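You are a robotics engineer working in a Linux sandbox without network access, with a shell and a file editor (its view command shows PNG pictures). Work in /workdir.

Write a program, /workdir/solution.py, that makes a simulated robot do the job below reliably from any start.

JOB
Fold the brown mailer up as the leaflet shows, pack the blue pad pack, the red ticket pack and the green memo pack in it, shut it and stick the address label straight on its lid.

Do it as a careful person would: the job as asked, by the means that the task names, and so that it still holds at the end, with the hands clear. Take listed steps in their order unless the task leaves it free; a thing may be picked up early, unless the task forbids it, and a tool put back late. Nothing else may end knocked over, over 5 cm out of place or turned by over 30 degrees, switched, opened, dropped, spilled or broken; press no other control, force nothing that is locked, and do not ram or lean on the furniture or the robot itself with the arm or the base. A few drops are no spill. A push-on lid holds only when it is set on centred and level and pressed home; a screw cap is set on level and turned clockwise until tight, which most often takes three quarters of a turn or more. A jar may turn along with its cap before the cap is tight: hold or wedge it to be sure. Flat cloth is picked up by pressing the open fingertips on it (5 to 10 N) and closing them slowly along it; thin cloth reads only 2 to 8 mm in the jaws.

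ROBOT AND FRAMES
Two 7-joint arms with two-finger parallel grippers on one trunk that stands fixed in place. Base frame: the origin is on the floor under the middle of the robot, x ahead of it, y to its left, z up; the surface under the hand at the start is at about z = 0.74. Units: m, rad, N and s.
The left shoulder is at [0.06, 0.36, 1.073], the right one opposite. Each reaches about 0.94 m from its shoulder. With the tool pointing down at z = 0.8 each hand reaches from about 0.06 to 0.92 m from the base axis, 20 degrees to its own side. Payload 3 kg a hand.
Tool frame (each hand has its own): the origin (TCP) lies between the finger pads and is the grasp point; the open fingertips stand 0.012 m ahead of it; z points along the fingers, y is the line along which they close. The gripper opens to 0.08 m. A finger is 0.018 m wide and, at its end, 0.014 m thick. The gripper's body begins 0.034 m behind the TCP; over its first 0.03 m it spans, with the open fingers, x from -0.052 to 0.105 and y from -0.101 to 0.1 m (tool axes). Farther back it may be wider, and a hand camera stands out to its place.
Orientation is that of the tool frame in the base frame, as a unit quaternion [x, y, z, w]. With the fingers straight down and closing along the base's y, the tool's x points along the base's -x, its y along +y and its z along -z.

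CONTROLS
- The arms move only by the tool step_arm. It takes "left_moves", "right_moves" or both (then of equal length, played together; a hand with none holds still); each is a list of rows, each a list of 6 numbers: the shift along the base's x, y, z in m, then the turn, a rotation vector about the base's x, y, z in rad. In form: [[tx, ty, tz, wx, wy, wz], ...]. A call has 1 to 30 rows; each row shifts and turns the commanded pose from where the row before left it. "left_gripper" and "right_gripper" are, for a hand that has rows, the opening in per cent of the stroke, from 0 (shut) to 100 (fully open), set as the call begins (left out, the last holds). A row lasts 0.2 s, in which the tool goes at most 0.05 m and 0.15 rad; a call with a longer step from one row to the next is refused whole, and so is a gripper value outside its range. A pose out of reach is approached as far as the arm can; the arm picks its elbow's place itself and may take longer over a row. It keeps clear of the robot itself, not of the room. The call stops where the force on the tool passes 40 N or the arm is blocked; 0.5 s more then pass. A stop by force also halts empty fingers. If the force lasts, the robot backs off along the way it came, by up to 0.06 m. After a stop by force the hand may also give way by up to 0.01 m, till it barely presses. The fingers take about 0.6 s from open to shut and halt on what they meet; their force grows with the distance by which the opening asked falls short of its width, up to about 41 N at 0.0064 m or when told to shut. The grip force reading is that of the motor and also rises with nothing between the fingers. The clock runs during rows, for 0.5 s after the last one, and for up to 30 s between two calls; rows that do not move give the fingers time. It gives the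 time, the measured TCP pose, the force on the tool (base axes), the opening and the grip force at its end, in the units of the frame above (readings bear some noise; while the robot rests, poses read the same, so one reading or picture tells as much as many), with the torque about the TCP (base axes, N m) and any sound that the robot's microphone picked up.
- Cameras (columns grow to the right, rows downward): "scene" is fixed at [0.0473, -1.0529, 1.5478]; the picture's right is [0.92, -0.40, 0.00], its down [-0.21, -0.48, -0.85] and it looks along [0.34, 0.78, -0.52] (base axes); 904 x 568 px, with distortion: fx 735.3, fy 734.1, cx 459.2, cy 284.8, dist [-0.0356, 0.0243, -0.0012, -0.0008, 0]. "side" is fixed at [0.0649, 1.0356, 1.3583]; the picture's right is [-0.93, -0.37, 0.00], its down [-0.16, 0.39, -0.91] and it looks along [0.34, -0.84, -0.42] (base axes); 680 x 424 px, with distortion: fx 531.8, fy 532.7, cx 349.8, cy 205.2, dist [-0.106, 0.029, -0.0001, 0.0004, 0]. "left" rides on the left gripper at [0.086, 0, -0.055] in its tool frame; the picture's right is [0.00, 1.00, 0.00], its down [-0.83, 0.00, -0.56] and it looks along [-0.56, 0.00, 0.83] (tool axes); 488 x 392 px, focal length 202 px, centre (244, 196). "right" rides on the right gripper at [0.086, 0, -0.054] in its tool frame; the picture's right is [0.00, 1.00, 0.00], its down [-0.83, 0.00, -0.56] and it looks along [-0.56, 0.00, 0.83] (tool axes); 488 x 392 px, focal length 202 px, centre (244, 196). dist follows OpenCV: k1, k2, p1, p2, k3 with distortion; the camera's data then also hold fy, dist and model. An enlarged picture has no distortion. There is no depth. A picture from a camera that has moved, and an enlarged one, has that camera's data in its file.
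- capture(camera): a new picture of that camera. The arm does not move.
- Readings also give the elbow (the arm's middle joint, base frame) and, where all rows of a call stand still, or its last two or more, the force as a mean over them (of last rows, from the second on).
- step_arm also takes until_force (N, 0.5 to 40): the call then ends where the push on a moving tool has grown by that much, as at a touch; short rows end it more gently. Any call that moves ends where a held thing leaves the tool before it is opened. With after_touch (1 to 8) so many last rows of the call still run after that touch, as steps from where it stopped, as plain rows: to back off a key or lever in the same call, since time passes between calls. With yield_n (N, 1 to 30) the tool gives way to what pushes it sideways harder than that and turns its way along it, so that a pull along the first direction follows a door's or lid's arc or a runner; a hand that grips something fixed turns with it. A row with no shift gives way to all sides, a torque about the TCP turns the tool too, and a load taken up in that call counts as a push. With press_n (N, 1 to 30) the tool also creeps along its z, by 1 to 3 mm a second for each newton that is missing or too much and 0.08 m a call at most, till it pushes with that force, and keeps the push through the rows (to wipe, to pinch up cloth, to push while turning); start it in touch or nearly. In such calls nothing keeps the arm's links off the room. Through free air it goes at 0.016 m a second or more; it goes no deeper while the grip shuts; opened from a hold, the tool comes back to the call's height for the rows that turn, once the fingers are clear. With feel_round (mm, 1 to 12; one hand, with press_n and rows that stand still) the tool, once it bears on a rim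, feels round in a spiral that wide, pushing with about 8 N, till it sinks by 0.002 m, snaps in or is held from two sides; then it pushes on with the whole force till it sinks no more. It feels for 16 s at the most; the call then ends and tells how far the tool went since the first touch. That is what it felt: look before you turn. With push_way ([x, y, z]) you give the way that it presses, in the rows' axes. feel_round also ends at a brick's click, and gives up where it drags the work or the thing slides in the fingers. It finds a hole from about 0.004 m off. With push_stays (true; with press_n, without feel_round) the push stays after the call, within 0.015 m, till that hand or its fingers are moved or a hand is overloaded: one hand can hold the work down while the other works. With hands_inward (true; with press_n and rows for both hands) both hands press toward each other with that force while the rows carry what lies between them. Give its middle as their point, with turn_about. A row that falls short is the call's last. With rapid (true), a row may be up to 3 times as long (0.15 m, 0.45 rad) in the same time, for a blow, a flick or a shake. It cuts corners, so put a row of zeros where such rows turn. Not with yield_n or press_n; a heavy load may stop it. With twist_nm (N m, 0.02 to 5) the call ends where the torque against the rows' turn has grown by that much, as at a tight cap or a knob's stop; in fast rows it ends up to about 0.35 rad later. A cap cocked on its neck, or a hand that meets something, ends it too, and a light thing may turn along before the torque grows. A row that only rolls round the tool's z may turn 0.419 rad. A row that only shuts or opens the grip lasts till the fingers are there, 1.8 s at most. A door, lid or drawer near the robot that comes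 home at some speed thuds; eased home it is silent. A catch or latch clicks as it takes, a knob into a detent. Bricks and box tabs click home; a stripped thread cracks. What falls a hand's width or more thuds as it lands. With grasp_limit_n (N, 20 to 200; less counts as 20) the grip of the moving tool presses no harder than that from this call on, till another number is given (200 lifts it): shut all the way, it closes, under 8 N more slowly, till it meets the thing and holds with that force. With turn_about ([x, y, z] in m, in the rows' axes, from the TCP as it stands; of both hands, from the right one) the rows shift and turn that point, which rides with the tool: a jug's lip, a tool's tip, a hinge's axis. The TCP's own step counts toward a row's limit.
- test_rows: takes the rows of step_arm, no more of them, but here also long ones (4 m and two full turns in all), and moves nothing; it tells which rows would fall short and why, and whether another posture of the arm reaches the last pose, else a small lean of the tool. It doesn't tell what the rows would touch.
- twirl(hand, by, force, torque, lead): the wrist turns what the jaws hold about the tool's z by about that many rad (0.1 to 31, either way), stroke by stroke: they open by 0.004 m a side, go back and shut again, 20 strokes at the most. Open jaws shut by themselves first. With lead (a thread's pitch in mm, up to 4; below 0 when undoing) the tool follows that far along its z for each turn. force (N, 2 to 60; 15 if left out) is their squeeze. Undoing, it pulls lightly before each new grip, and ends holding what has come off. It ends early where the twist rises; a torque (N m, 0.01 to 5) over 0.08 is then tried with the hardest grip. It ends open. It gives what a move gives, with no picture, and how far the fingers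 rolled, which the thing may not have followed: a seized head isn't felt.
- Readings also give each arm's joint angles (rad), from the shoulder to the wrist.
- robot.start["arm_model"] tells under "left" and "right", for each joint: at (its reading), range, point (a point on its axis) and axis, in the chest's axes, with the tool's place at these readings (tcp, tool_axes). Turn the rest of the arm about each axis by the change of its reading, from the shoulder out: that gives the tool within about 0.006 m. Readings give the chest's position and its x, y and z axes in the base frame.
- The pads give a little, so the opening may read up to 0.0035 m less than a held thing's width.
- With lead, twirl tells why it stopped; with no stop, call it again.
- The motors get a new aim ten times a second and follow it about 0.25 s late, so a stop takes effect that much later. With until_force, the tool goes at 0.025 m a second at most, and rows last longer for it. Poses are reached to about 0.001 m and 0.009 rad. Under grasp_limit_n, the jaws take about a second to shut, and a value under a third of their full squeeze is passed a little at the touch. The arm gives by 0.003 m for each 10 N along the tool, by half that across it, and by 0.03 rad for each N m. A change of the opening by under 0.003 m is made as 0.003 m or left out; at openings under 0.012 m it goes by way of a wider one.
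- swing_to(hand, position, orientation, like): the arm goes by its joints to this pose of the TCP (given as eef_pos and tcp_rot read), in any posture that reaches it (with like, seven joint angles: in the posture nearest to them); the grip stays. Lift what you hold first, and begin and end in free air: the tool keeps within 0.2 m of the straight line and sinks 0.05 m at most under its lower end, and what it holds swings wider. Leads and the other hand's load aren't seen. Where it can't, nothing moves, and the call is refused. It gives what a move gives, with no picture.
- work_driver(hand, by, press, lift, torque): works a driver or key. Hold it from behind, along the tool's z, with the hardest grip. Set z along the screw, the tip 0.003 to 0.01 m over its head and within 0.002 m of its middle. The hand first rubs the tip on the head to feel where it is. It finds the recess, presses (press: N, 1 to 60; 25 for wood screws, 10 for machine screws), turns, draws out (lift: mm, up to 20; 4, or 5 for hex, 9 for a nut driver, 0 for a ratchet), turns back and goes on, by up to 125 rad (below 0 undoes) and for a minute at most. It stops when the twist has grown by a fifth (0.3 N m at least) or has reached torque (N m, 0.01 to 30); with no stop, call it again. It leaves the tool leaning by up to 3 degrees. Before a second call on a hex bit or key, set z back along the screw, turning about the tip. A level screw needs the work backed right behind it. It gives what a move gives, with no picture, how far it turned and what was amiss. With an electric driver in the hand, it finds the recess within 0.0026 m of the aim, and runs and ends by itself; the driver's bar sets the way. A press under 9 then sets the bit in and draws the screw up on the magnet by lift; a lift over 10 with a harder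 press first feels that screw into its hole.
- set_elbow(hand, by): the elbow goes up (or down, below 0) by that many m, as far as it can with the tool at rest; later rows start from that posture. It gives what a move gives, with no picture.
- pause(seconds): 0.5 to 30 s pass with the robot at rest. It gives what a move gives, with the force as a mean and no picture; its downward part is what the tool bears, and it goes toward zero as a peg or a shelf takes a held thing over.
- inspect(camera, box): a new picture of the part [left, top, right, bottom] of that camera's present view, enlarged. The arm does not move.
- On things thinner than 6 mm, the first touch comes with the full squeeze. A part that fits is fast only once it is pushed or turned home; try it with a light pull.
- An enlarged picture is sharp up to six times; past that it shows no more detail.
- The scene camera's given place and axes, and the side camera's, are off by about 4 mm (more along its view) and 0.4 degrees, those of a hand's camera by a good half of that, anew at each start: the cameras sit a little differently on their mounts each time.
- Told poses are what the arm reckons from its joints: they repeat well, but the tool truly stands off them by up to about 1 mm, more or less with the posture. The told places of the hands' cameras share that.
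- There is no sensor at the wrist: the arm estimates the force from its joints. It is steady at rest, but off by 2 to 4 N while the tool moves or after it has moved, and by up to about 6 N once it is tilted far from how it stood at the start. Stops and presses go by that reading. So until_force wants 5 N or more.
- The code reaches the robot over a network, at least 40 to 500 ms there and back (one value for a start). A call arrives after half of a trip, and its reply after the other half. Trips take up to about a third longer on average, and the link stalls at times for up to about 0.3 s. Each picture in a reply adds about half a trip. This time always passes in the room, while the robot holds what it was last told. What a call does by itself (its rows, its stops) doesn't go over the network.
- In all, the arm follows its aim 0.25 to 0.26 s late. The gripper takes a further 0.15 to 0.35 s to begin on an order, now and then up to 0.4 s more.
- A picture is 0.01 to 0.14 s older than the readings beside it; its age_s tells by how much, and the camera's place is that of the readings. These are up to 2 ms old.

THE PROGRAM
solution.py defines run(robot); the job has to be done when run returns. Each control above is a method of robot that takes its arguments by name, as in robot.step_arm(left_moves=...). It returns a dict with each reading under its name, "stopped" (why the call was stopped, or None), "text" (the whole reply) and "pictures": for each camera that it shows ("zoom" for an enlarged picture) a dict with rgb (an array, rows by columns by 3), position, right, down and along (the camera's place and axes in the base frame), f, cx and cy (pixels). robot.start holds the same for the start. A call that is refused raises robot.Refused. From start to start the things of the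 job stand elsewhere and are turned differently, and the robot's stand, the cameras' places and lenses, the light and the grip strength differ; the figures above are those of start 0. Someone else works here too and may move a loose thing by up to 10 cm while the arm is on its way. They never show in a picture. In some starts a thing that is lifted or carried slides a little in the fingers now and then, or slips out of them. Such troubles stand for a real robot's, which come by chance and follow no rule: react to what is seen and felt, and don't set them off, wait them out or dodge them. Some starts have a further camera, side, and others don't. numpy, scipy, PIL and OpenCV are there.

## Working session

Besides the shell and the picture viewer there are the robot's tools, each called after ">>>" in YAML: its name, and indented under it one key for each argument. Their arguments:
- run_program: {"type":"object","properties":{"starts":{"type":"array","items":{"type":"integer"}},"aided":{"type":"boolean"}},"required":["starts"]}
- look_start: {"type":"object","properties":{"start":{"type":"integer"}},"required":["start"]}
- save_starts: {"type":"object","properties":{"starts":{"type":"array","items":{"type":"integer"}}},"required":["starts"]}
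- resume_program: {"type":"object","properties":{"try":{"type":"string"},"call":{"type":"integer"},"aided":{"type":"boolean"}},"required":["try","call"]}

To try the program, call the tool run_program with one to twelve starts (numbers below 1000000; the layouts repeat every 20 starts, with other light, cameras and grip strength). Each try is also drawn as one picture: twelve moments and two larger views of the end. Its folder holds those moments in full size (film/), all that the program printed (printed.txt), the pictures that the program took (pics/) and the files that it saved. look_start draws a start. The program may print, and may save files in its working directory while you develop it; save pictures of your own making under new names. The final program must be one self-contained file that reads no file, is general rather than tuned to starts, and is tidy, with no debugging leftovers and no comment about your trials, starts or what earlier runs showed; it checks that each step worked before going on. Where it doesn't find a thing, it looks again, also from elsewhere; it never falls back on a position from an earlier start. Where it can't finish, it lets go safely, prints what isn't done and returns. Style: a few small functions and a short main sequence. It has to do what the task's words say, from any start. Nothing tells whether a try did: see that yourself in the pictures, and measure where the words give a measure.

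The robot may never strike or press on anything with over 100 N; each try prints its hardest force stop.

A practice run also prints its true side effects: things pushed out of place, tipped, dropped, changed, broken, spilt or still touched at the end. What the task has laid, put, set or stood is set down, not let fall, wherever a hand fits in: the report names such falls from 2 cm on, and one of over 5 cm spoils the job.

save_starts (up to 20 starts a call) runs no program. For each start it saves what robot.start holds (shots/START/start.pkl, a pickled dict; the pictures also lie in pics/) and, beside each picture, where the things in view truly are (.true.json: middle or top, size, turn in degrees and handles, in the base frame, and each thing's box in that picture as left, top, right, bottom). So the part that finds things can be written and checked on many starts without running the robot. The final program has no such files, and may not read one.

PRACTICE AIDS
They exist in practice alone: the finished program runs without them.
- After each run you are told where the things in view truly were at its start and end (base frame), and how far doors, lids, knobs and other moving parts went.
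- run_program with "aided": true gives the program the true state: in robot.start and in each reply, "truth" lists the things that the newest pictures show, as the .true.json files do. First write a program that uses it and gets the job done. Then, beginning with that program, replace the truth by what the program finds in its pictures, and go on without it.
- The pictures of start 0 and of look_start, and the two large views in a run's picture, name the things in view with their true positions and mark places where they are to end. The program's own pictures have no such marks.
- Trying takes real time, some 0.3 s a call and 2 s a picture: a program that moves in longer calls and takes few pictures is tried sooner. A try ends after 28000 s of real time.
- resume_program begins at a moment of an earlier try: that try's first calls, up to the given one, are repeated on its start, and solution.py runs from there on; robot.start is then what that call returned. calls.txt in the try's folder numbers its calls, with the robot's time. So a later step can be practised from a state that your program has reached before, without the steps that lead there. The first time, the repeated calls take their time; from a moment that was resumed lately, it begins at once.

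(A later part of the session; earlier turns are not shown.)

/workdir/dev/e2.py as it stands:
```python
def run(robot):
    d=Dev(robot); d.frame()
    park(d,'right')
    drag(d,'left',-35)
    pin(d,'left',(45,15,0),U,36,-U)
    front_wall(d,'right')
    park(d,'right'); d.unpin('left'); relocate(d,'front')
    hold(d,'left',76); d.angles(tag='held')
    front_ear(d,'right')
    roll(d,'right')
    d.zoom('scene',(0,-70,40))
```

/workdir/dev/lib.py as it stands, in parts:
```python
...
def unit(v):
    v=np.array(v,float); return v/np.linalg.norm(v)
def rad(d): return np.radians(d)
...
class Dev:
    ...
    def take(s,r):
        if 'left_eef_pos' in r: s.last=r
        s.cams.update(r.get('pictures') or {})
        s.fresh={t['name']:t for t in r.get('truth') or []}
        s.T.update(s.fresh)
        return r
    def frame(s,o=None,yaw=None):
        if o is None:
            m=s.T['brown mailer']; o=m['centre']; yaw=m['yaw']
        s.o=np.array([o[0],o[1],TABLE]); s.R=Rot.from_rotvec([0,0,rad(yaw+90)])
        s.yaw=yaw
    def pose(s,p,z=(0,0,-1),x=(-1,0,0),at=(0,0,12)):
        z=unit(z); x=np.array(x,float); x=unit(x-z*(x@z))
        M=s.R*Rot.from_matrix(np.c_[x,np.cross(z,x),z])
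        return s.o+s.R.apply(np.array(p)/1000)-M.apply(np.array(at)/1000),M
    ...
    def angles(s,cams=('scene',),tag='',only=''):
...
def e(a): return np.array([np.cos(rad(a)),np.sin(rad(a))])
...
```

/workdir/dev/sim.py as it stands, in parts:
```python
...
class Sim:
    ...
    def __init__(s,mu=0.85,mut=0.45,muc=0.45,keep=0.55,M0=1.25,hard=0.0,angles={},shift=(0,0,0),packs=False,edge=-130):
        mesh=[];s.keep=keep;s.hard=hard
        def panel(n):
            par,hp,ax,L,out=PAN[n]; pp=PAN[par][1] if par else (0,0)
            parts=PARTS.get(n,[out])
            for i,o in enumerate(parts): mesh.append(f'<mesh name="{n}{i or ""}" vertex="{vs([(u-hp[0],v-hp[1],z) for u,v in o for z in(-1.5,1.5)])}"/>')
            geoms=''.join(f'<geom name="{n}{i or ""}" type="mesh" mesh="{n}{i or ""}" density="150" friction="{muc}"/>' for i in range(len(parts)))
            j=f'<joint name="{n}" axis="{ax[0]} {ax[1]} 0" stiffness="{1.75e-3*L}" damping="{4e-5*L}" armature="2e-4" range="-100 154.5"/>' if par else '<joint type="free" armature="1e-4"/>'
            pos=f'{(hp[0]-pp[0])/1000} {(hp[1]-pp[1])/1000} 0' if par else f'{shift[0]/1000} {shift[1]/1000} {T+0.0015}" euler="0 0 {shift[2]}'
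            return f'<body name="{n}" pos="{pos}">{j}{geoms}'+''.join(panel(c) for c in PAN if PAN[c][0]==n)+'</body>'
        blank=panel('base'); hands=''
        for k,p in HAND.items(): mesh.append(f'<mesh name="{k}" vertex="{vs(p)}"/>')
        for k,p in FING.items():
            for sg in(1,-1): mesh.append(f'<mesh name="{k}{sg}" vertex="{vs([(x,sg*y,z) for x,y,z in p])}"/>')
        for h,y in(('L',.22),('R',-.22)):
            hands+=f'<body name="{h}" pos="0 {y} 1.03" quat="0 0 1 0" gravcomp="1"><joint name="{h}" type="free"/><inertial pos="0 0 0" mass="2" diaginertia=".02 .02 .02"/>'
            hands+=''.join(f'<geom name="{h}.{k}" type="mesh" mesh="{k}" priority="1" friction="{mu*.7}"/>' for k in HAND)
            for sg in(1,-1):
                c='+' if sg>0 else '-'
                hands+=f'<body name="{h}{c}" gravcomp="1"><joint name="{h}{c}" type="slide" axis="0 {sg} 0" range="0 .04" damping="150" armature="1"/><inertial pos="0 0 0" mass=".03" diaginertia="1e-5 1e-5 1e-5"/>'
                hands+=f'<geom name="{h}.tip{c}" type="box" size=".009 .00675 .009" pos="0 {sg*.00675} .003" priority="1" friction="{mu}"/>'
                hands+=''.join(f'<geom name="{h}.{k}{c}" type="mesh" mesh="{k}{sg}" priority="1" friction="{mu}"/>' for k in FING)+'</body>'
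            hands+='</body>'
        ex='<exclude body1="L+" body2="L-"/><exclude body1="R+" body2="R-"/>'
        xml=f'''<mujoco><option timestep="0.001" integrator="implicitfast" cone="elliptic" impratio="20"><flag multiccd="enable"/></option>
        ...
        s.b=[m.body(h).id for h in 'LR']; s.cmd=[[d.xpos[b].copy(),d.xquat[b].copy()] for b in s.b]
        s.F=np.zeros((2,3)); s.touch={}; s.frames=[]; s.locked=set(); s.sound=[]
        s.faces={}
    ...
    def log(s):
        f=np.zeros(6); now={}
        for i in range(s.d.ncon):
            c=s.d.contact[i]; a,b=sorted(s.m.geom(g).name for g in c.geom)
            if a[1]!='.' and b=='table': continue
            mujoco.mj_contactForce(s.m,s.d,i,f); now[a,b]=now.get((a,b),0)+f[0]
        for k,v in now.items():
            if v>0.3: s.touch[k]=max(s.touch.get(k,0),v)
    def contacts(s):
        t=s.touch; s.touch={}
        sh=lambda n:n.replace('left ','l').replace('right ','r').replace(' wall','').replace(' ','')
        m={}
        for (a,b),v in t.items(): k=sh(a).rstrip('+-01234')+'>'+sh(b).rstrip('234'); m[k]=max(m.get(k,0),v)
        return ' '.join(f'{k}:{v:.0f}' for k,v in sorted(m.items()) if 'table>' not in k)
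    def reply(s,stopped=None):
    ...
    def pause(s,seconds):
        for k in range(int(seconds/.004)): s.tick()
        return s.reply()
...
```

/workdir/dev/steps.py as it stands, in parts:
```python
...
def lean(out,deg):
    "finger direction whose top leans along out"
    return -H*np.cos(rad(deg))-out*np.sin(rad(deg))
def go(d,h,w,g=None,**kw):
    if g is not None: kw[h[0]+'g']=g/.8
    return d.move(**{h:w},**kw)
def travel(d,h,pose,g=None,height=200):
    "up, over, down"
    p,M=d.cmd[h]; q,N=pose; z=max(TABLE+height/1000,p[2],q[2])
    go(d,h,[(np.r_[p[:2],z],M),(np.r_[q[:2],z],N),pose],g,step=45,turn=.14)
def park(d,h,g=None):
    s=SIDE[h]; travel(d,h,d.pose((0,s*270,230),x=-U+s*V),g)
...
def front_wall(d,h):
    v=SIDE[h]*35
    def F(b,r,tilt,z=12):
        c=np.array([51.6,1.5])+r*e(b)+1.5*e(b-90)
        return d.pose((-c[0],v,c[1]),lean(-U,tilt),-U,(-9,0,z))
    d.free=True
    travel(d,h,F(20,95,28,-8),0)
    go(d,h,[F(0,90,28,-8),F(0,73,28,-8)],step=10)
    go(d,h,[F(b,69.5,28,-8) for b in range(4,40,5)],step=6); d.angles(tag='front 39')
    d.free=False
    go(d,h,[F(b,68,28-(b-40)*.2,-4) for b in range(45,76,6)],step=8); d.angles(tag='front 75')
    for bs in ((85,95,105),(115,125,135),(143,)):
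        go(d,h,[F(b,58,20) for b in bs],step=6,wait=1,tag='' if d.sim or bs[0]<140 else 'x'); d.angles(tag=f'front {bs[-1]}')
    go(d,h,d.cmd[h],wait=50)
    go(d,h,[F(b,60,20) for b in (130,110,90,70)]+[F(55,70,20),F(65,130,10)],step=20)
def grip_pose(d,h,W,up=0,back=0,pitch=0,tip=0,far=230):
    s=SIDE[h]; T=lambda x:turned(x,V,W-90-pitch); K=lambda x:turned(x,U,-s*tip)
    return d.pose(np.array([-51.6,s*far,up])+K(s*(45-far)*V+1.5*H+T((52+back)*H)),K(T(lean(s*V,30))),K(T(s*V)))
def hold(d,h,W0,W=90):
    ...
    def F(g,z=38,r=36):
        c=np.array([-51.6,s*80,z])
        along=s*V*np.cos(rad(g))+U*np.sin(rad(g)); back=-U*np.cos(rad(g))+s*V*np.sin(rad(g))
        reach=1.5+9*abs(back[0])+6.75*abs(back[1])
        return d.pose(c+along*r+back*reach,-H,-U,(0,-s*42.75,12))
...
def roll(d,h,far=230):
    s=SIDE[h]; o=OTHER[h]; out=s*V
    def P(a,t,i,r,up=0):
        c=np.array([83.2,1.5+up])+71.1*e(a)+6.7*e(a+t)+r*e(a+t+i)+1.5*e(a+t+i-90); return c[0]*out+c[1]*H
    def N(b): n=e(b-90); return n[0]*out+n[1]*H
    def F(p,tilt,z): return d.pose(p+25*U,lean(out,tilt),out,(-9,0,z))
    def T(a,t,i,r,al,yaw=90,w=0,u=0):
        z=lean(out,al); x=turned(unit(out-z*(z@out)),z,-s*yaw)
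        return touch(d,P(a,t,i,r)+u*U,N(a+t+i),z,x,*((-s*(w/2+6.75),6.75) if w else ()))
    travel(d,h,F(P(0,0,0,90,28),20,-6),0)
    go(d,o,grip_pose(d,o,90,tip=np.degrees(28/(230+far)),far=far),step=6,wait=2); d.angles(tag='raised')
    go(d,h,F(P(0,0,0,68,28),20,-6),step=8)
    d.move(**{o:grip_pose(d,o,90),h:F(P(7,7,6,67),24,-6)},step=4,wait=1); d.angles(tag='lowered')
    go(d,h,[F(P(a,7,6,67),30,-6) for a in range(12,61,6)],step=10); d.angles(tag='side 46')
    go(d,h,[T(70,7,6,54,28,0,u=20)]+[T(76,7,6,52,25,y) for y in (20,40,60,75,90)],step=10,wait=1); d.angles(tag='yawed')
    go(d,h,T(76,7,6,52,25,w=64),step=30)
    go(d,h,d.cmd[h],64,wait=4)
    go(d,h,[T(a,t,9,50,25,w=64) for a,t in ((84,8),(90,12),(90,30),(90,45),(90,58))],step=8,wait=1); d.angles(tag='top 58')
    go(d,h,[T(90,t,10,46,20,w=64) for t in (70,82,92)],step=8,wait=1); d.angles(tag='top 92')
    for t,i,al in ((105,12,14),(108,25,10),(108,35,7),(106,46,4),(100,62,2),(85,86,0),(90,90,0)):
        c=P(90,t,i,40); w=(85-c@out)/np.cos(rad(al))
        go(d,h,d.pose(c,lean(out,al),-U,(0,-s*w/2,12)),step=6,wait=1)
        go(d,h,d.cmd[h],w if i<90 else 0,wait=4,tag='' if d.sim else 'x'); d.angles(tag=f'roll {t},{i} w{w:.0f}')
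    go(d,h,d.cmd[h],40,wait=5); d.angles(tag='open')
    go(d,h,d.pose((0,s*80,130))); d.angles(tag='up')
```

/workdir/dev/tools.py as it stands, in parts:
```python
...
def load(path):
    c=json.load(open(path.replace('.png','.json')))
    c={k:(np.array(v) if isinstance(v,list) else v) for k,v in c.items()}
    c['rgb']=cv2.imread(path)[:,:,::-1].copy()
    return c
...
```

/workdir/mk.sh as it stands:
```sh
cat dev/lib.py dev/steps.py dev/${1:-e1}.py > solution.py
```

>>> run_program:
  starts: [18]
  aided: true

```text
start 18: the program ran to its end; ended at 12 s after 50 calls; force stops 0; side effects: none; picture: runs/024_start18/film.png
truly, at the start (base frame, m): brown mailer middle [0.395, -0.028, 0.741], turned -95.0 degrees; blue pad pack middle [0.601, 0.227, 0.748], turned -161.0 degrees; brown mailer inside top [0.399, -0.029, 0.743], turned -95.0 degrees; red ticket pack middle [0.578, 0.139, 0.748], turned 178.0 degrees; green memo pack middle [0.365, 0.236, 0.748], turned -151.0 degrees; address label middle [0.562, -0.269, 0.816], turned -122.0 degrees; label feeder middle [0.606, -0.298, 0.777], turned -122.0 degrees; brown mailer right lid wing middle [0.558, -0.14, 0.741], turned to 0.0 degrees (shut 90.0, open 0.0); brown mailer right back ear middle [0.472, -0.138, 0.741], turned to 0.0 degrees (shut 90.0, open 0.0); brown mailer tuck flap middle [0.648, -0.049, 0.741], turned to -0.0 degrees (shut 90.0, open 0.0); brown mailer lid middle [0.567, -0.043, 0.741], turned to -0.0 degrees (shut 90.0, open 0.0); brown mailer left inner wall middle [0.411, 0.167, 0.741], turned to -0.0 degrees (shut 90.0, open 0.0); brown mailer back wall middle [0.482, -0.036, 0.741], turned to -0.0 degrees (shut 90.0, open 0.0); brown mailer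 left wall top middle [0.408, 0.129, 0.741], turned to -0.0 degrees (shut 90.0, open 0.0); brown mailer right wall top middle [0.382, -0.186, 0.741], turned to -0.0 degrees (shut 90.0, open 0.0); brown mailer right outer wall middle [0.385, -0.147, 0.741], turned to -0.0 degrees (shut 90.0, open 0.0)
truly, at the end (base frame, m): brown mailer middle [0.395, -0.028, 0.741], turned -95.0 degrees; blue pad pack middle [0.601, 0.227, 0.748], turned -161.0 degrees; brown mailer inside top [0.399, -0.029, 0.743], turned -95.0 degrees; red ticket pack middle [0.578, 0.139, 0.748], turned 178.0 degrees; green memo pack middle [0.365, 0.236, 0.748], turned -151.0 degrees; address label middle [0.562, -0.269, 0.816], turned -122.0 degrees; label feeder middle [0.606, -0.298, 0.777], turned -122.0 degrees; brown mailer right lid wing middle [0.558, -0.14, 0.741], turned to 0.0 degrees (shut 90.0, open 0.0); brown mailer right back ear middle [0.472, -0.138, 0.741], turned to 0.0 degrees (shut 90.0, open 0.0); brown mailer tuck flap middle [0.648, -0.049, 0.741], turned to -0.0 degrees (shut 90.0, open 0.0); brown mailer lid middle [0.567, -0.043, 0.741], turned to -0.0 degrees (shut 90.0, open 0.0); brown mailer back wall middle [0.482, -0.036, 0.741], turned to -0.0 degrees (shut 90.0, open 0.0); brown mailer right wall top middle [0.382, -0.186, 0.741], turned to -0.0 degrees (shut 90.0, open 0.0); brown mailer right outer wall middle [0.385, -0.147, 0.741], turned to -0.0 degrees (shut 90.0, open 0.0); brown mailer right inner wall middle [0.379, -0.224, 0.741], turned to -0.0 degrees (shut 90.0, open 0.0); mailer leaflet middle [0.89, -0.032, 0.873], turned -83.0 degrees
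truly, parts that move: brown mailer right lid wing turns from 90 (shut) to 0 (open) degrees: 0 at the start, 0 to 0 on the way, 0 at the end; brown mailer right back ear turns from 90 (shut) to 0 (open) degrees: 0 at the start, 0 to 0 on the way, 0 at the end; brown mailer tuck flap turns from 90 (shut) to 0 (open) degrees: -0 at the start, -0 to -0 on the way, -0 at the end; brown mailer lid turns from 90 (shut) to 0 (open) degrees: -0 at the start, -0 to -0 on the way, -0 at the end; brown mailer left inner wall turns from 90 (shut) to 0 (open) degrees: -0 at the start, -0 to -0 on the way, -0 at the end; brown mailer back wall turns from 90 (shut) to 0 (open) degrees: -0 at the start, -0 to -0 on the way, -0 at the end; brown mailer left wall top turns from 90 (shut) to 0 (open) degrees: -0 at the start, -0 to -0 on the way, -0 at the end; brown mailer right wall top turns from 90 (shut) to 0 (open) degrees: -0 at the start, -0 to -0 on the way, -0 at the end
, -0.043, 0.741], 'moves': 'turns', 'axis': [-0.08, -1.0, 0.0], 'pivot': [0.517, -0.038, 0.741], 'now': -0.0, 'shut_open': [90.0, 0.0]}, {'name': 'brown mailer back wall', 'centre': [0.482, -0.036, 0.741], 'moves': 'turns', 'axis': [-0.08, -1.0, 0.0], 'pivot': [0.447, -0.033, 0.741], 'now': -0.0, 'shut_open': [90.0, 0.0]}, {'name': 'brown mailer right wall top', 'centre': [0.382, -0.186, 0.741], 'moves': 'turns', 'axis': [-1.0, 0.08, 0.0], 'pivot': [0.383, -0.182, 0.741], 'now': -0.0, 'shut_open': [90.0, 0.0]}, {'name': 'brown mailer right outer wall', 'centre': [0.385, -0.147, 0.741], 'moves': 'turns', 'axis': [-1.0, 0.08, 0.0], 'pivot': [0.388, -0.111, 0.741], 'now': -0.0, 'shut_open': [90.0, 0.0]}, {'name': 'brown mailer right inner wall', 'centre': [0.379, -0.224, 0.741], 'handles': [[0.377, -0.251, 0.741]],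 'moves': 'turns', 'axis': [-1.0, 0.08, 0.0], 'pivot': [0.382, -0.189, 0.741], 'now': -0.0, 'shut_open': [90.0, 0.0]}, {'name': 'mailer leaflet', 'centre': [0.89, -0.032, 0.873], 'size': [0.42, 0.193, 0.265], 'yaw': -83.0, 'tilt': 0, 'foot_top_z': [0.74, 1.005]}]}
0 x-U 0 ["2:e robot's body:0.173", 'every row is in reach', 'every row is in reach']
0 x-U 15 ["2:e robot's body:0.177", 'every row is in reach', 'every row is in reach']
0 x-U 30 ["2:e robot's body:0.294", '2: the shoulder):0.105', '2: the shoulder):0.243']
0 x-U 45 ["2:e robot's body:0.3", '2: the shoulder):0.184', "2:e robot's body:0.096"]
0 x-V 0 ["2:e robot's body:0.219", 'every row is in reach', 'every row is in reach']
0 x-V 15 ["2:e robot's body:0.233", 'every row is in reach', 'every row is in reach']
0 x-V 30 ["2:e robot's body:0.289", "2:e robot's body:0.039", "2:e robot's body:0.039"]
0 x-V 45 ["2:e robot's body:0.323", "2:e robot's body:0.09", "2:e robot's body:0.091"]
-150 x-U 0 ["2:e robot's body:0.178", '2: the shoulder):0.185', '2: the shoulder):0.217']
-150 x-U 15 ["2:e robot's body:0.177", 'every row is in reach', '2: the shoulder):0.262']
-150 x-U 30 ["2:e robot's body:0.294", "2:e robot's body:0.03", '2: the shoulder):0.074']
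-150 x-U 45 ['2: the shoulder):0.341', '2: the shoulder):0.321', '2: the shoulder):0.101']
-150 x-V 0 ["2:e robot's body:0.219", '2: the shoulder):0.185', '2: the shoulder):0.217']
-150 x-V 15 ["2:e robot's body:0.233", 'every row is in reach', '2: the shoulder):0.262']
-150 x-V 30 ["2:e robot's body:0.289", "2:e robot's body:0.03", '2: the shoulder):0.074']
-150 x-V 45 ["2:e robot's body:0.323", 'every row is in reach', '2: the shoulder):0.132']
```

View /workdir/runs/023_start18/film.png

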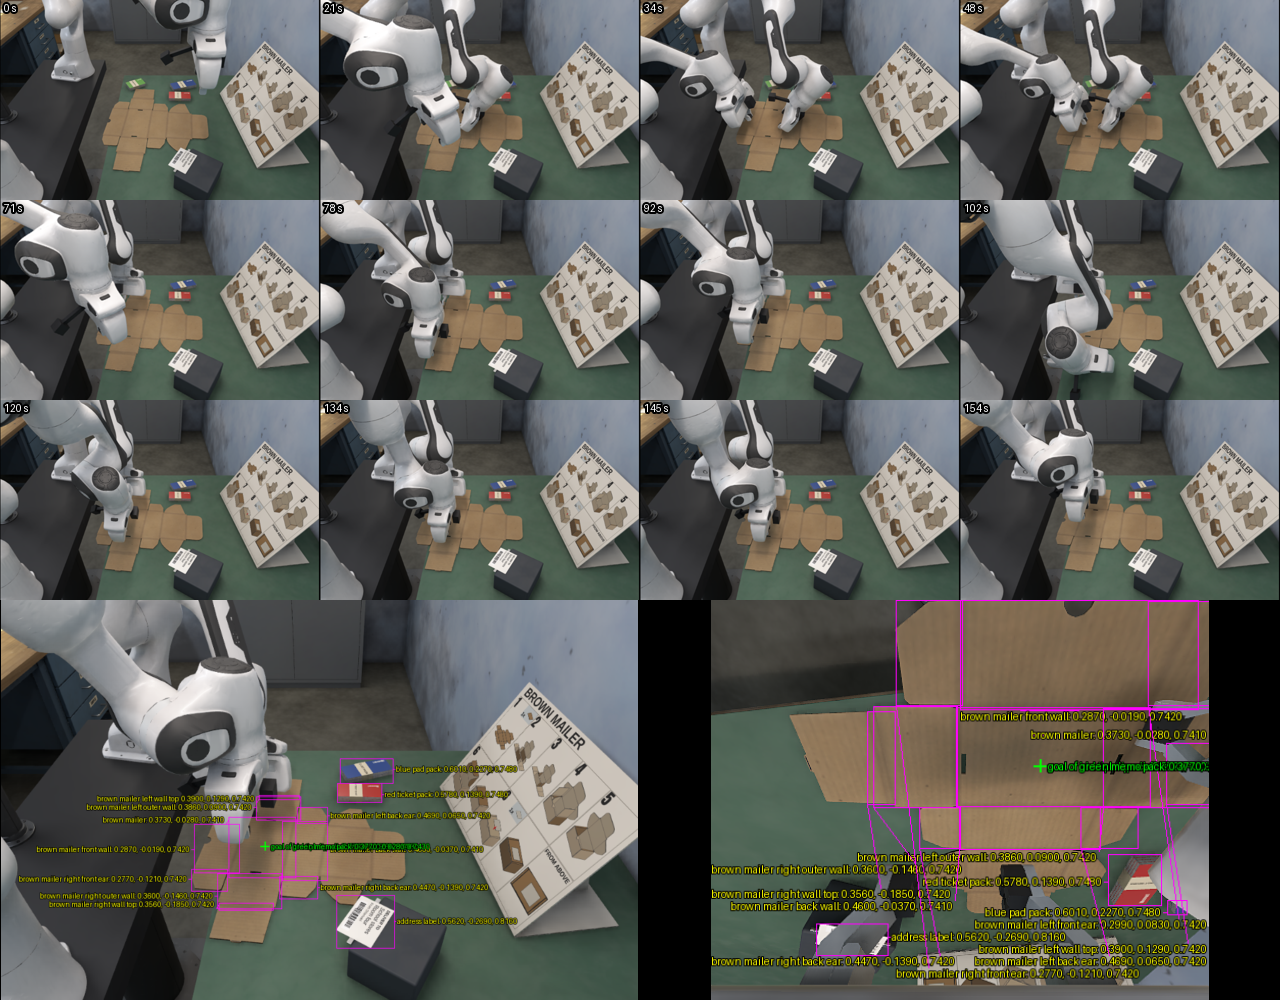

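```bash
cd /workdir
cat > dev/e3.py <<'EOF'
import re
def probe(d,h,poses):
    p0,M0=d.cmd[h]; rows=[]
    for p,M in poses:
        rows.append(list(np.r_[p-p0,(M*M0.inv()).as_rotvec()])); p0,M0=p,M
    return d.r.test_rows(**{h+'_moves':rows})['text']
def run(robot):
    d=Dev(robot); d.frame((0.42,0),-90); out=[]
    park(d,'right')
    for LP in (d.pose((-51,45,53+100),lean(V,30),V),d.pose((45,15,100),lean(U,36),-U),d.pose((0,100,100),-H,-U)):
      travel(d,'left',LP,0,height=260); r=d.take(robot.pause(seconds=0.5))
      for x in (-U,-V):
        for z in (-H,lean(-V,20),lean(-U,20)):
          for u in (-60,0,60):
            for h in (130,190):
                a,b=d.pose((u,-260,h),z,x),d.pose((u,140,h),z,x)
                t=probe(d,'right',[a,b])
                m=re.search(r'row (\d): ([^;]*); short by ([\d.]+) m',t)
                if m and m.group(1)=='2':
                    p=b[0]-unit(b[0]-a[0])*float(m.group(3))
                    out.append(dict(L=(np.array(r['left_eef_pos']),np.array(r['left_tcp_rot'])),qL=r['left_joint angles'],qR=r['right_joint angles'],R=(p,b[1].as_quat()),why=m.group(2)))
    pickle.dump(out,open('probe.pkl','wb')); print(len(out),set(o['why'] for o in out))
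EOF
sh mk.sh e3; grep -n "blocked" -B1 -A1 runs/023_start18/calls.txt | cut -c1-300
```

```text
(no output)
```

>>> run_program:
  starts: [18]

```text
start 18: the program ran to its end; ended at 43 s after 115 calls; force stops 0; side effects: none; picture: runs/025_start18/film.png
truly, at the start (base frame, m): brown mailer middle [0.395, -0.028, 0.741], turned -95.0 degrees; blue pad pack middle [0.601, 0.227, 0.748], turned -161.0 degrees; brown mailer inside top [0.399, -0.029, 0.743], turned -95.0 degrees; red ticket pack middle [0.578, 0.139, 0.748], turned 178.0 degrees; green memo pack middle [0.365, 0.236, 0.748], turned -151.0 degrees; address label middle [0.562, -0.269, 0.816], turned -122.0 degrees; label feeder middle [0.606, -0.298, 0.777], turned -122.0 degrees; brown mailer right lid wing middle [0.558, -0.14, 0.741], turned to 0.0 degrees (shut 90.0, open 0.0); brown mailer right back ear middle [0.472, -0.138, 0.741], turned to 0.0 degrees (shut 90.0, open 0.0); brown mailer tuck flap middle [0.648, -0.049, 0.741], turned to -0.0 degrees (shut 90.0, open 0.0); brown mailer lid middle [0.567, -0.043, 0.741], turned to -0.0 degrees (shut 90.0, open 0.0); brown mailer left inner wall middle [0.411, 0.167, 0.741], turned to -0.0 degrees (shut 90.0, open 0.0); brown mailer back wall middle [0.482, -0.036, 0.741], turned to -0.0 degrees (shut 90.0, open 0.0); brown mailer left wall top middle [0.408, 0.129, 0.741], turned to -0.0 degrees (shut 90.0, open 0.0); brown mailer right wall top middle [0.382, -0.186, 0.741], turned to -0.0 degrees (shut 90.0, open 0.0); brown mailer right outer wall middle [0.385, -0.147, 0.741], turned to -0.0 degrees (shut 90.0, open 0.0)
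truly, at the end (base frame, m): brown mailer middle [0.395, -0.028, 0.741], turned -95.0 degrees; blue pad pack middle [0.601, 0.227, 0.748], turned -161.0 degrees; brown mailer inside top [0.399, -0.029, 0.743], turned -95.0 degrees; red ticket pack middle [0.578, 0.139, 0.748], turned 178.0 degrees; green memo pack middle [0.365, 0.236, 0.748], turned -151.0 degrees; address label middle [0.562, -0.269, 0.816], turned -122.0 degrees; brown mailer left outer wall middle [0.405, 0.09, 0.741], turned to -0.0 degrees (shut 90.0, open 0.0); brown mailer left wall top middle [0.408, 0.129, 0.741], turned to -0.0 degrees (shut 90.0, open 0.0); brown mailer left inner wall middle [0.411, 0.167, 0.741], turned to -0.0 degrees (shut 90.0, open 0.0); brown mailer left back ear middle [0.489, 0.067, 0.741], turned to 0.0 degrees (shut 90.0, open 0.0); brown mailer left front ear middle [0.318, 0.081, 0.741], turned to -0.0 degrees (shut 90.0, open 0.0); brown mailer back wall middle [0.482, -0.036, 0.741], turned to -0.0 degrees (shut 90.0, open 0.0); brown mailer left lid wing middle [0.574, 0.055, 0.741], turned to 0.0 degrees (shut 90.0, open 0.0); brown mailer front wall middle [0.309, -0.021, 0.741], turned to -0.0 degrees (shut 90.0, open 0.0); brown mailer lid middle [0.567, -0.043, 0.741], turned to -0.0 degrees (shut 90.0, open 0.0); brown mailer right inner wall middle [0.379, -0.224, 0.741], turned to -0.0 degrees (shut 90.0, open 0.0)
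truly, parts that move: brown mailer right lid wing turns from 90 (shut) to 0 (open) degrees: 0 at the start, 0 to 0 on the way, 0 at the end; brown mailer right back ear turns from 90 (shut) to 0 (open) degrees: 0 at the start, 0 to 0 on the way, 0 at the end; brown mailer tuck flap turns from 90 (shut) to 0 (open) degrees: -0 at the start, -0 to -0 on the way, -0 at the end; brown mailer lid turns from 90 (shut) to 0 (open) degrees: -0 at the start, -0 to -0 on the way, -0 at the end; brown mailer left inner wall turns from 90 (shut) to 0 (open) degrees: -0 at the start, -0 to -0 on the way, -0 at the end; brown mailer back wall turns from 90 (shut) to 0 (open) degrees: -0 at the start, -0 to -0 on the way, -0 at the end; brown mailer left wall top turns from 90 (shut) to 0 (open) degrees: -0 at the start, -0 to -0 on the way, -0 at the end; brown mailer right wall top turns from 90 (shut) to 0 (open) degrees: -0 at the start, -0 to -0 on the way, -0 at the end
93 {'the arm would meet the other arm', "the arm would meet the robot's body"}
```

```bash
cd /workdir; cat > dev/arms.py <<'EOF'
"""Own kinematic model of both arms."""
import numpy as np, pickle
from scipy.spatial.transform import Rotation as Rot
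MODEL=pickle.load(open('/workdir/shots/0/start.pkl','rb'))['arm_model']; CH=np.array([0,0,1.0731])
def rod(a,t):
    K=np.array([[0,-a[2],a[1]],[a[2],0,-a[0]],[-a[1],a[0],0]]); return np.eye(3)+np.sin(t)*K+(1-np.cos(t))*K@K
class Arm:
    def __init__(s,h):
        m=MODEL[h]; s.q0=np.array(m['at']); s.q=s.q0.copy(); s.lim=np.array(m['range']); s.P=np.array(m['point'])+CH
        s.A=np.array(m['axis']); s.A/=np.linalg.norm(s.A,axis=1)[:,None]; s.tcp=np.array(m['tcp'])+CH; s.M=np.array(m['tool_axes']).T
    def fk(s,q):
        R=np.eye(3); t=np.zeros(3); P=[];A=[]
        for i in range(7):
            P.append(R@s.P[i]+t); A.append(R@s.A[i]); Ri=rod(s.A[i],q[i]-s.q0[i]); t=t+R@(s.P[i]-Ri@s.P[i]); R=R@Ri
        return R@s.tcp+t,R@s.M,np.array(P),np.array(A)
    def ik(s,p,M,n=12):
        q=s.q.copy()
        for k in range(n):
            x,R,P,A=s.fk(q); e=np.r_[p-x,Rot.from_matrix(M@R.T).as_rotvec()*.2]
            if np.abs(e).max()<2e-4 and k: break
            J=np.r_[np.cross(A,x-P).T,A.T*.2]; Ji=J.T@np.linalg.inv(J@J.T+1e-5*np.eye(6))
            z=(q-s.lim.mean(1))/(np.diff(s.lim)[:,0]/2); dq=Ji@e+(np.eye(7)-Ji@J)@(-.1*z**7)
            q=np.clip(q+dq*min(1,.3/np.abs(dq).max()),*s.lim.T)
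        s.q=q; return np.abs(e).max()
    def goto(s,p,M):
        x,R,_,_=s.fk(s.q); w=Rot.from_matrix(M@R.T).as_rotvec(); n=int(max(np.linalg.norm(p-x)/.03,np.linalg.norm(w)/.15))+1
        for k in range(1,n+1): e=s.ik(x+(p-x)*k/n,Rot.from_rotvec(w*k/n).as_matrix()@R)
        return e
    def parts(s):
        "sample spheres: name -> (points, radius)"
        x,R,P,A=s.fk(s.q); L=lambda a,b,n=8:np.linspace(a,b,n); T=lambda *v:x+R@np.array(v)/1000
        return {'fore':(L(P[3],P[4]),.055),'l6':(L(P[4],T(0,0,-207),4),.05),'l7':(L(T(0,0,-225),T(0,0,-125),5),.045),
                'body':(np.r_[L(T(0,-78,-57),T(0,78,-57)),L(T(0,-78,-78),T(0,78,-78))],.026),'cam':(L(T(92,0,-64),T(92,0,-64),1),.017)}
def gaps(a,b):
    A,B=a.parts(),b.parts()
    return {(i,j):1000*(np.linalg.norm(p[:,None]-q,axis=2).min()-r-t) for i,(p,r) in A.items() for j,(q,t) in B.items()}
EOF
python - <<'EOF'
import sys; sys.path.insert(0,'dev')
from arms import *
D=pickle.load(open('runs/025_start18/probe.pkl','rb'))
L,R=Arm('left'),Arm('right'); o=[]
for d in D:
    if 'other' not in d['why']: continue
    L.q=np.array(d['qL']); R.q=np.array(d['qR']); e=R.goto(d['R'][0],Rot.from_quat(d['R'][1]).as_matrix())
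    g=sorted(gaps(L,R).items(),key=lambda t:t[1])[:3]
    o.append(' '.join(f'{a}-{b}:{v:.0f}' for (a,b),v in g))
for i in range(0,len(o),2): print(' || '.join(o[i:i+2]))
EOF
```

```text
body-body:-26 l7-body:8 body-l7:45 || l7-body:-8 body-body:-5 l6-body:41
body-body:-41 body-l7:-9 body-cam:-2 || body-body:-24 l7-body:-14 l6-body:28
body-cam:-33 body-l7:-21 body-body:-17 || l7-cam:-9 body-body:-8 body-cam:1
body-body:-48 l7-body:-39 body-cam:4 || l7-body:-25 body-body:3 l6-body:21
body-body:-44 body-cam:-29 body-l7:-27 || l7-body:-16 body-body:-5 l6-body:18
body-l7:-26 body-cam:-20 body-body:-19 || body-body:-24 l7-body:22 body-l7:44
body-body:-19 l7-body:18 body-l7:48 || body-body:-1 l7-body:1 l6-body:54
body-body:-48 body-l7:17 l7-body:32 || body-body:-26 l7-body:13 body-cam:27
body-l7:46 l7-l7:48 body-body:52 || l7-l7:60 body-body:64 l7-body:69
body-body:-11 body-l7:-9 l7-l7:-0 || l7-body:-7 body-body:-3 l7-l7:7
body-body:-44 body-l7:-22 l7-body:-2 || body-body:-18 l7-body:-17 body-l7:32
body-body:-11 body-l7:4 l7-l7:5 || body-body:21 l7-body:24 l7-l7:36
body-body:-42 body-l7:-27 l7-l7:-12 || l7-body:-33 body-body:-25 l7-l7:-0
body-body:-38 body-l7:-26 l7-body:-2 || l7-body:-35 body-body:-23 l6-body:17
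body-l7:48 l7-l7:54 body-body:58 || body-body:62 l7-l7:64 fore-l6:70
body-l7:18 body-body:24 l7-l7:33 || body-body:18 l7-body:34 l7-l7:40
fore-l6:42 cam-body:45 fore-l7:47 || cam-body:-17 body-body:45 cam-l7:50
cam-body:9 fore-body:48 l6-body:53 || body-body:-5 l7-body:20 cam-body:33
body-body:48 l7-body:65 fore-body:74 || fore-l7:30 fore-l6:31 cam-body:38
cam-body:-26 cam-l7:24 body-body:39 || cam-body:21 fore-body:27 l6-body:40
body-body:-4 l7-body:1 cam-body:8 || body-body:66 fore-body:69 l6-body:70
fore-l6:-11 fore-l7:-6 cam-body:14 || cam-body:-30 body-body:12 l7-body:21
cam-body:14 fore-body:34 l7-body:35 || cam-body:13 fore-body:39 fore-l6:42
body-body:-13 l7-body:38 cam-l7:50 || body-body:52 l7-body:77 l6-body:85
body-body:15 body-l7:48 l7-body:69 || body-body:55 l6-body:70 l7-body:72
cam-body:7 fore-body:22 l6-body:28 || body-body:-20 l7-body:-1 cam-body:9
body-body:38 l7-body:55 l6-body:69 || body-body:-21 l7-body:30 body-l7:33
body-body:40 l7-body:48 l6-body:49 || body-body:72 fore-body:76 cam-body:78
body-body:-3 l7-body:32 cam-l7:49 || body-body:60 l6-body:70 l7-body:71
l7-body:-4 cam-body:2 body-body:10 || l7-body:14 l6-body:18 fore-body:37
body-body:-43 l7-body:-9 body-l7:25 || l7-body:4 l6-body:9 body-body:16
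l7-body:-9 body-cam:-7 l6-l6:4 || l7-body:-0 l6-body:5 l6-l7:35
l7-body:-8 body-body:9 cam-body:13 || l7-body:15 l6-body:17 fore-body:37
body-body:-29 l7-body:-8 l6-body:28 || l7-body:4 l6-body:8 body-body:33
l7-body:-9 body-cam:-8 body-body:8 || l7-body:1 l6-body:2 body-body:41
cam-body:-0 l7-body:31 body-body:32 || body-body:-27 l7-body:-22 body-l7:17
l7-body:0 l6-body:10 body-body:17 || l7-body:-30 body-body:-16 l6-l6:-2
l7-body:6 l6-body:13 body-body:22 || body-body:-27 l6-l6:22 l6-l7:23
body-body:20 l6-l7:24 l7-l7:29 || body-body:-26 l6-l6:5 l6-l7:6
l6-l7:6 l7-l7:11 body-body:20 || body-body:-40 l6-l6:-3 l6-l7:-2
l6-l7:-3 l7-body:-1 l7-l7:3 || body-body:-42 l7-body:4 l7-l7:16
body-body:12 l7-body:13 l6-body:25 || body-body:-38 body-l7:-2 l7-l7:2
body-body:16 l6-l7:28 l7-body:29 || body-body:-40 l7-body:-14 l7-l7:1
l7-body:3 body-body:12 l6-body:16 || body-body:-20 body-l7:17 l7-l7:27
l6-l7:15 body-body:20 l7-l7:21 || body-body:-35 l6-l6:-5 l6-l7:-1
body-body:0 l6-l7:6 l7-l7:10
```

```bash
cd /workdir; sed -n 58,68p runs/023_start18/calls.txt | cut -c1-260; ls runs/023_start18; python - <<'EOF'
import sys; sys.path.insert(0,'dev')
from arms import *
exec(open('dev/lib.py').read()+open('dev/steps.py').read())
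class D(Dev):
    def __init__(s): pass
d=D(); d.frame((0.373,-0.028),-96)
L,R=Arm('left'),Arm('right')
p,M=grip_pose(d,'left',90); L.goto(p,M.as_matrix())
out=-V;s=-1
def P(a,t,i,r,up=0):
    c=np.array([83.2,1.5+up])+71.1*e(a)+6.7*e(a+t)+r*e(a+t+i)+1.5*e(a+t+i-90); return c[0]*out+c[1]*H
for t,i,al in ((92,10,20),(105,12,14),(108,25,10),(108,35,7),(106,46,4),(100,62,2),(85,86,0),(90,90,0)):
    c=P(90,t,i,40); w=(85-c@out)/np.cos(rad(al)); p,M=d.pose(c,lean(out,al),-U,(0,-s*w/2,12)); R.goto(p,M.as_matrix())
    print(t,i,' '.join(f'{a}-{b}:{v:.0f}' for (a,b),v in sorted(gaps(L,R).items(),key=lambda t:t[1])[:4]))
EOF
```

```text
58 120.0 s capture
59 122.7 s step_arm
60 122.9 s capture
61 124.0 s step_arm
62 126.1 s step_arm
63 126.4 s capture
64 128.0 s step_arm
65 130.1 s step_arm
66 130.3 s capture
67 131.6 s step_arm
68 133.7 s step_arm
calls.txt
film
film.png
pics
printed.txt
solution.py
92 10 body-body:45 l7-body:66 fore-fore:76 l6-fore:81
105 12 body-body:34 l7-body:63 fore-fore:82 fore-l6:87
108 25 body-body:29 l7-body:61 fore-fore:92 fore-l6:97
108 35 body-body:27 l7-body:60 fore-fore:98 fore-l6:101
106 46 body-body:26 l7-body:60 fore-l6:99 body-l7:99
100 62 body-body:26 l7-body:61 body-l7:97 fore-l6:97
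85 86 body-body:27 l7-body:62 fore-l6:94 body-l7:96
90 90 body-body:30 l7-body:65 fore-l6:97 body-l7:98
```

```bash
cd /workdir; python - <<'EOF'
s=open('dev/sim.py').read()
s=s.replace('''mesh="{k}" priority="1" friction="{mu*.7}"/>''','''mesh="{k}" priority="1" friction="{mu*.7}" margin=".012" gap=".012"/>''')
s=s.replace("            mujoco.mj_contactForce(s.m","            if c.dist>0: s.near[a,b]=min(s.near.get((a,b),99),c.dist*1000); continue\n            mujoco.mj_contactForce(s.m")
s=s.replace("s.touch={}; s.frames","s.near={}; s.touch={}; s.frames")
s=s.replace("        return ' '.join(f'{k}:{v:.0f}' for k,v in sorted(m.items()) if 'table>' not in k)","""        n=s.near; s.near={}
        return ' '.join([f'{k}:{v:.0f}' for k,v in sorted(m.items()) if 'table>' not in k]+[f'~{sh(a)}>{sh(b)}:{v:.0f}' for (a,b),v in n.items() if v<(12 if b[1]=='.' else 4) and a[1]=='.'])""")
open('dev/sim.py','w').write(s)
s=open('dev/steps.py').read()
s=s.replace("""    travel(d,h,F(20,95,28,-8),0)
    go(d,h,[F(0,90,28,-8),F(0,73,28,-8)],step=10)
    go(d,h,[F(b,69.5,28,-8) for b in range(4,40,5)],step=6); d.angles(tag='front 39')""","""    travel(d,h,F(20,90,14,2),0)
    go(d,h,[F(0,84,14,2),F(0,76,14,2)],step=10)
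    go(d,h,[F(0,69,14,2)]+[F(b,69,14+b/4,2) for b in range(4,40,5)],step=4); d.angles(tag='front 39')""")
s=s.replace("F(b,68,28-(b-40)*.2,-4)","F(b,68,24,2)")
s=s.replace("K(T(lean(s*V,30)))","K(T(lean(s*V,36)))").replace("s*(45-far)*V","s*(43-far)*V")
s=s.replace("d.pose(c,lean(out,al),-U,(0,-s*w/2,12))","d.pose(c+7*U,lean(out,al),-U,(0,-s*w/2,12))").replace("T(90,t,10,46,20,w=64)","T(90,t,10,46,20,w=64,u=7)")
s=s.replace("for a in range(12,61,6)],step=10)","for a in range(12,37,6)]+[F(P(a,7,6,67),30+(a-36)*.3,0) for a in range(42,61,6)],step=10)")
open('dev/steps.py','w').write(s)
EOF
python dev/sim.py dev/e2.py | cut -c1-260; sh mk.sh e2
```

```text
== 
 dragged @-23,0,2,0d t0  | L.tip>base:24
 front 39 @1,-0,2,0d t0 front=38 | L.tip>base:16 R.tip>front:7
 front 75 @1,-0,2,0d t0 front=75 | L.tip>base:15 R.tip>front:6
 front 105 @1,-0,2,0d t1 front=96 | L.tip>base:23 R.tip>front:4
  STOPPED force over 40
 front 135 @4,-1,2,1d t0 front=100 | L.tip>base:33 R.tip>front:4
  STOPPED force over 40
 front 143 @4,-1,2,1d t0 front=104 | L.tip>base:33 R.tip>front:4
  STOPPED force over 40
 front @2,-1,2,1d t0 front=52 | L.tip>base:31 R.tip>front:5
 held @42,-17,2,-10d t0 front=41 | L.tip>front:6
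 fe 60 @62,25,2,11d t0 front=41 | L.tip>front:1 R.tip>rfrontear:5
 fe 120 @71,43,2,18d t0 front=41 | L.tip>front:2 R.tip>front:1 R.tip>rfrontear:3
 fe 152 @72,49,2,18d t0 front=46 | L.tip>front:6 R.tip>front:7
 fe off @72,49,2,18d t0 front=46 | 
 raised @72,48,2,18d t0 front=52 | 
 lowered @74,47,2,18d t0 front=48 | 
 side 46 @74,47,2,18d t0 front=48 | 
 yawed @74,47,2,18d t0 front=48 | 
 top 58 @74,47,2,18d t0 front=48 | 
 top 92 @74,47,2,18d t0 front=48 | 
 roll 105,12 w46 @74,48,2,18d t0 front=47 | 
 roll 108,25 w39 @73,50,2,20d t0 front=41 rfe=5 | R.tip>front:5 R.tip>rfrontear:5
 roll 108,35 w34 @71,54,2,22d t1 front=37 rfe=4 | L.tip>front:1 R.tip>front:9 R.tip>rfrontear:10
 roll 106,46 w28 @67,56,6,25d t5 front=37 | R.tip>front:2 R.tip>rfrontear:1
 roll 100,62 w22 @63,57,8,27d t7 front=37 | R.tip>front:1
 roll 85,86 w16 @58,54,9,30d t8 front=37 | R.tip>front:1
 roll 90,90 w10 @54,52,10,31d t9 front=37 | R.tip>front:1 R.tip>rfrontear:5
 open @65,64,9,26d t8 front=36 | R.tip>front:2 R.tip>rfrontear:2
 up @65,58,2,25d t0 front=41 | L.tip>front:3 R.tip>front:1 R.tip>rfrontear:1
took 22
```

```bash
cd /workdir; python -c "import mujoco; print(mujoco.__version__)"; grep -n "near" dev/sim.py | cut -c1-200; sed -n '/def log/,/def contacts/p' dev/sim.py
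```

```text
3.10.0
73:        s.F=np.zeros((2,3)); s.near={}; s.touch={}; s.frames=[]; s.locked=set(); s.sound=[]
94:            if c.dist>0: s.near[a,b]=min(s.near.get((a,b),99),c.dist*1000); continue
103:        n=s.near; s.near={}
    def log(s):
        f=np.zeros(6); now={}
        for i in range(s.d.ncon):
            c=s.d.contact[i]; a,b=sorted(s.m.geom(g).name for g in c.geom)
            if a[1]!='.' and b=='table': continue
            if c.dist>0: s.near[a,b]=min(s.near.get((a,b),99),c.dist*1000); continue
            mujoco.mj_contactForce(s.m,s.d,i,f); now[a,b]=now.get((a,b),0)+f[0]
            if v>0.3: s.touch[k]=max(s.touch.get(k,0),v)
    def contacts(s):
```

```bash
cd /workdir; sed -i 's/margin=".012" gap=".012"/margin="0" gap=".012"/' dev/sim.py; sed -n 100,106p dev/sim.py | cut -c1-220; python dev/sim.py dev/e2.py | cut -c1-260
```

```text
        sh=lambda n:n.replace('left ','l').replace('right ','r').replace(' wall','').replace(' ','')
        m={}
        for (a,b),v in t.items(): k=sh(a).rstrip('+-01234')+'>'+sh(b).rstrip('234'); m[k]=max(m.get(k,0),v)
        n=s.near; s.near={}
        return ' '.join([f'{k}:{v:.0f}' for k,v in sorted(m.items()) if 'table>' not in k]+[f'~{sh(a)}>{sh(b)}:{v:.0f}' for (a,b),v in n.items() if v<(12 if b[1]=='.' else 4) and a[1]=='.'])
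    def reply(s,stopped=None):
        d=s.d; r={'time_s':d.time,'stopped':stopped,'text':'\n'.join(s.sound),'pictures':{}}; s.sound=[]
== 
 dragged @-23,0,2,0d t0  | L.tip>base:24
 front 39 @1,-0,2,0d t0 front=38 | L.tip>base:16 R.tip>front:7
 front 75 @1,-0,2,0d t0 front=75 | L.tip>base:15 R.tip>front:6
 front 105 @1,-0,2,0d t0 front=103 | L.tip>base:14 R.tip>front:4
 front 135 @1,-0,2,0d t0 front=133 | L.tip>base:14 R.tip>front:4 ~L.cam>R.box:11
 front 143 @1,-0,2,0d t0 front=138 lfe=-4 rfe=-4 | L.tip>base:14 R.tip>front:10 base>lfrontear:59 base>rfrontear:59 lfrontear>louter:16 rfrontear>router:16 ~L.cam>R.box:11 ~L.cam>R.body:8
 front @1,-0,2,0d t0 front=69 | L.tip>base:15 R.tip>front:12 base>lfrontear:59 base>rfrontear:59 lfrontear>louter:11 rfrontear>router:11 ~L.cam>R.body:8 ~L.cam>R.box:11
 held @0,0,2,0d t0 front=90 | L.tip>front:22
 fe 60 @2,3,2,2d t0 front=91 rfe=54 | L.tip>front:30 R.shank>rfrontear:4
 fe 120 @0,1,2,0d t0 front=90 rfe=122 | L.tip>front:25 R.shank>rfrontear:7
 fe 152 @-0,1,2,-0d t0 front=90 rfe=151 | L.tip>front:20 R.shank>rfrontear:4
 fe off @0,0,2,0d t0 front=90 rfe=76 | L.tip>front:23 R.shank>rfrontear:4
 raised @-0,1,12,-0d t4 front=87 rfe=76 | L.tip>front:20
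 lowered @-0,4,3,0d t1 front=90 rfe=76 rinner=7 router=4 rtop=7 | L.tip>front:21 R.tip>rinner:6
 side 46 @0,1,2,0d t0 front=90 rfe=87 rinner=5 router=56 rtop=17 | L.tip>front:23 R.tip>rinner:7 rfrontear>router:12
 yawed @0,1,2,0d t0 front=90 rfe=88 rinner=6 router=70 rtop=18 | L.tip>front:23 R.tip>rinner:2 rfrontear>router:1
 top 58 @0,1,2,0d t0 front=90 rfe=90 rinner=9 router=90 rtop=56 | L.tip>front:20 R.tip>rinner:3 rfrontear>router:3
 top 92 @1,1,2,0d t0 front=90 rfe=90 rinner=9 router=88 rtop=93 | L.tip>front:21 R.tip>rinner:4 rfrontear>router:3
 roll 105,12 w46 @0,0,2,0d t0 front=90 rfe=90 rinner=11 router=89 rtop=106 | L.tip>front:21 R.tip>rinner:4 R.tip>router:3 rfrontear>rinner:12 rfrontear>router:2
 roll 108,25 w39 @0,0,2,-0d t0 front=90 rfe=90 rinner=24 router=89 rtop=108 | L.tip>front:20 R.tip>rinner:6 R.tip>router:3 rfrontear>rinner:7 rfrontear>router:1 rfrontear>rwalltop:8
 roll 108,35 w34 @0,0,2,-0d t0 front=90 rfe=90 rinner=34 router=89 rtop=108 | L.tip>front:20 R.tip>rinner:6 R.tip>router:12 rfrontear>rinner:1 rfrontear>router:1 rfrontear>rwalltop:8
 roll 106,46 w28 @0,0,2,-0d t0 front=90 rfe=90 rinner=43 router=89 rtop=108 | L.tip>front:21 R.tip>rinner:4 R.tip>router:9 rfrontear>rinner:2 rfrontear>router:0 rfrontear>rwalltop:5
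 roll 100,62 w22 @0,0,2,-0d t0 front=90 rfe=90 rinner=52 router=90 rtop=108 | L.tip>front:20 R.tip>rinner:6 R.tip>router:5 base>rinner1:2 rfrontear>rinner:3 rfrontear>router:1 rfrontear>rwalltop:4
 roll 85,86 w16 @0,-1,2,-0d t0 front=90 rfe=90 rinner=72 router=89 rtop=93 | L.tip>front:21 R.tip>rinner:45 R.tip>router:35 base>rinner1:31 rfrontear>rinner:7 rfrontear>router:1
 roll 90,90 w10 @0,0,2,-0d t0 front=90 rfe=90 rinner=108 router=90 rtop=72 | L.tip>front:21 R.tip>rinner:48 R.tip>router:57 base>rinner1:50 rfrontear>rinner:38 rfrontear>router:6
 open @0,0,2,0d t0 front=90 rfe=90 rinner=90 router=90 rtop=90 | L.tip>front:20 R.tip>rinner:40 R.tip>router:42 base>rinner1:1 rfrontear>rinner:11 rfrontear>router:2
 up @0,0,2,0d t0 front=90 rfe=90 rinner=90 router=90 rtop=90 | L.tip>front:22 base>rinner1:1 rfrontear>rinner:2 rfrontear>router:0
took 32
```

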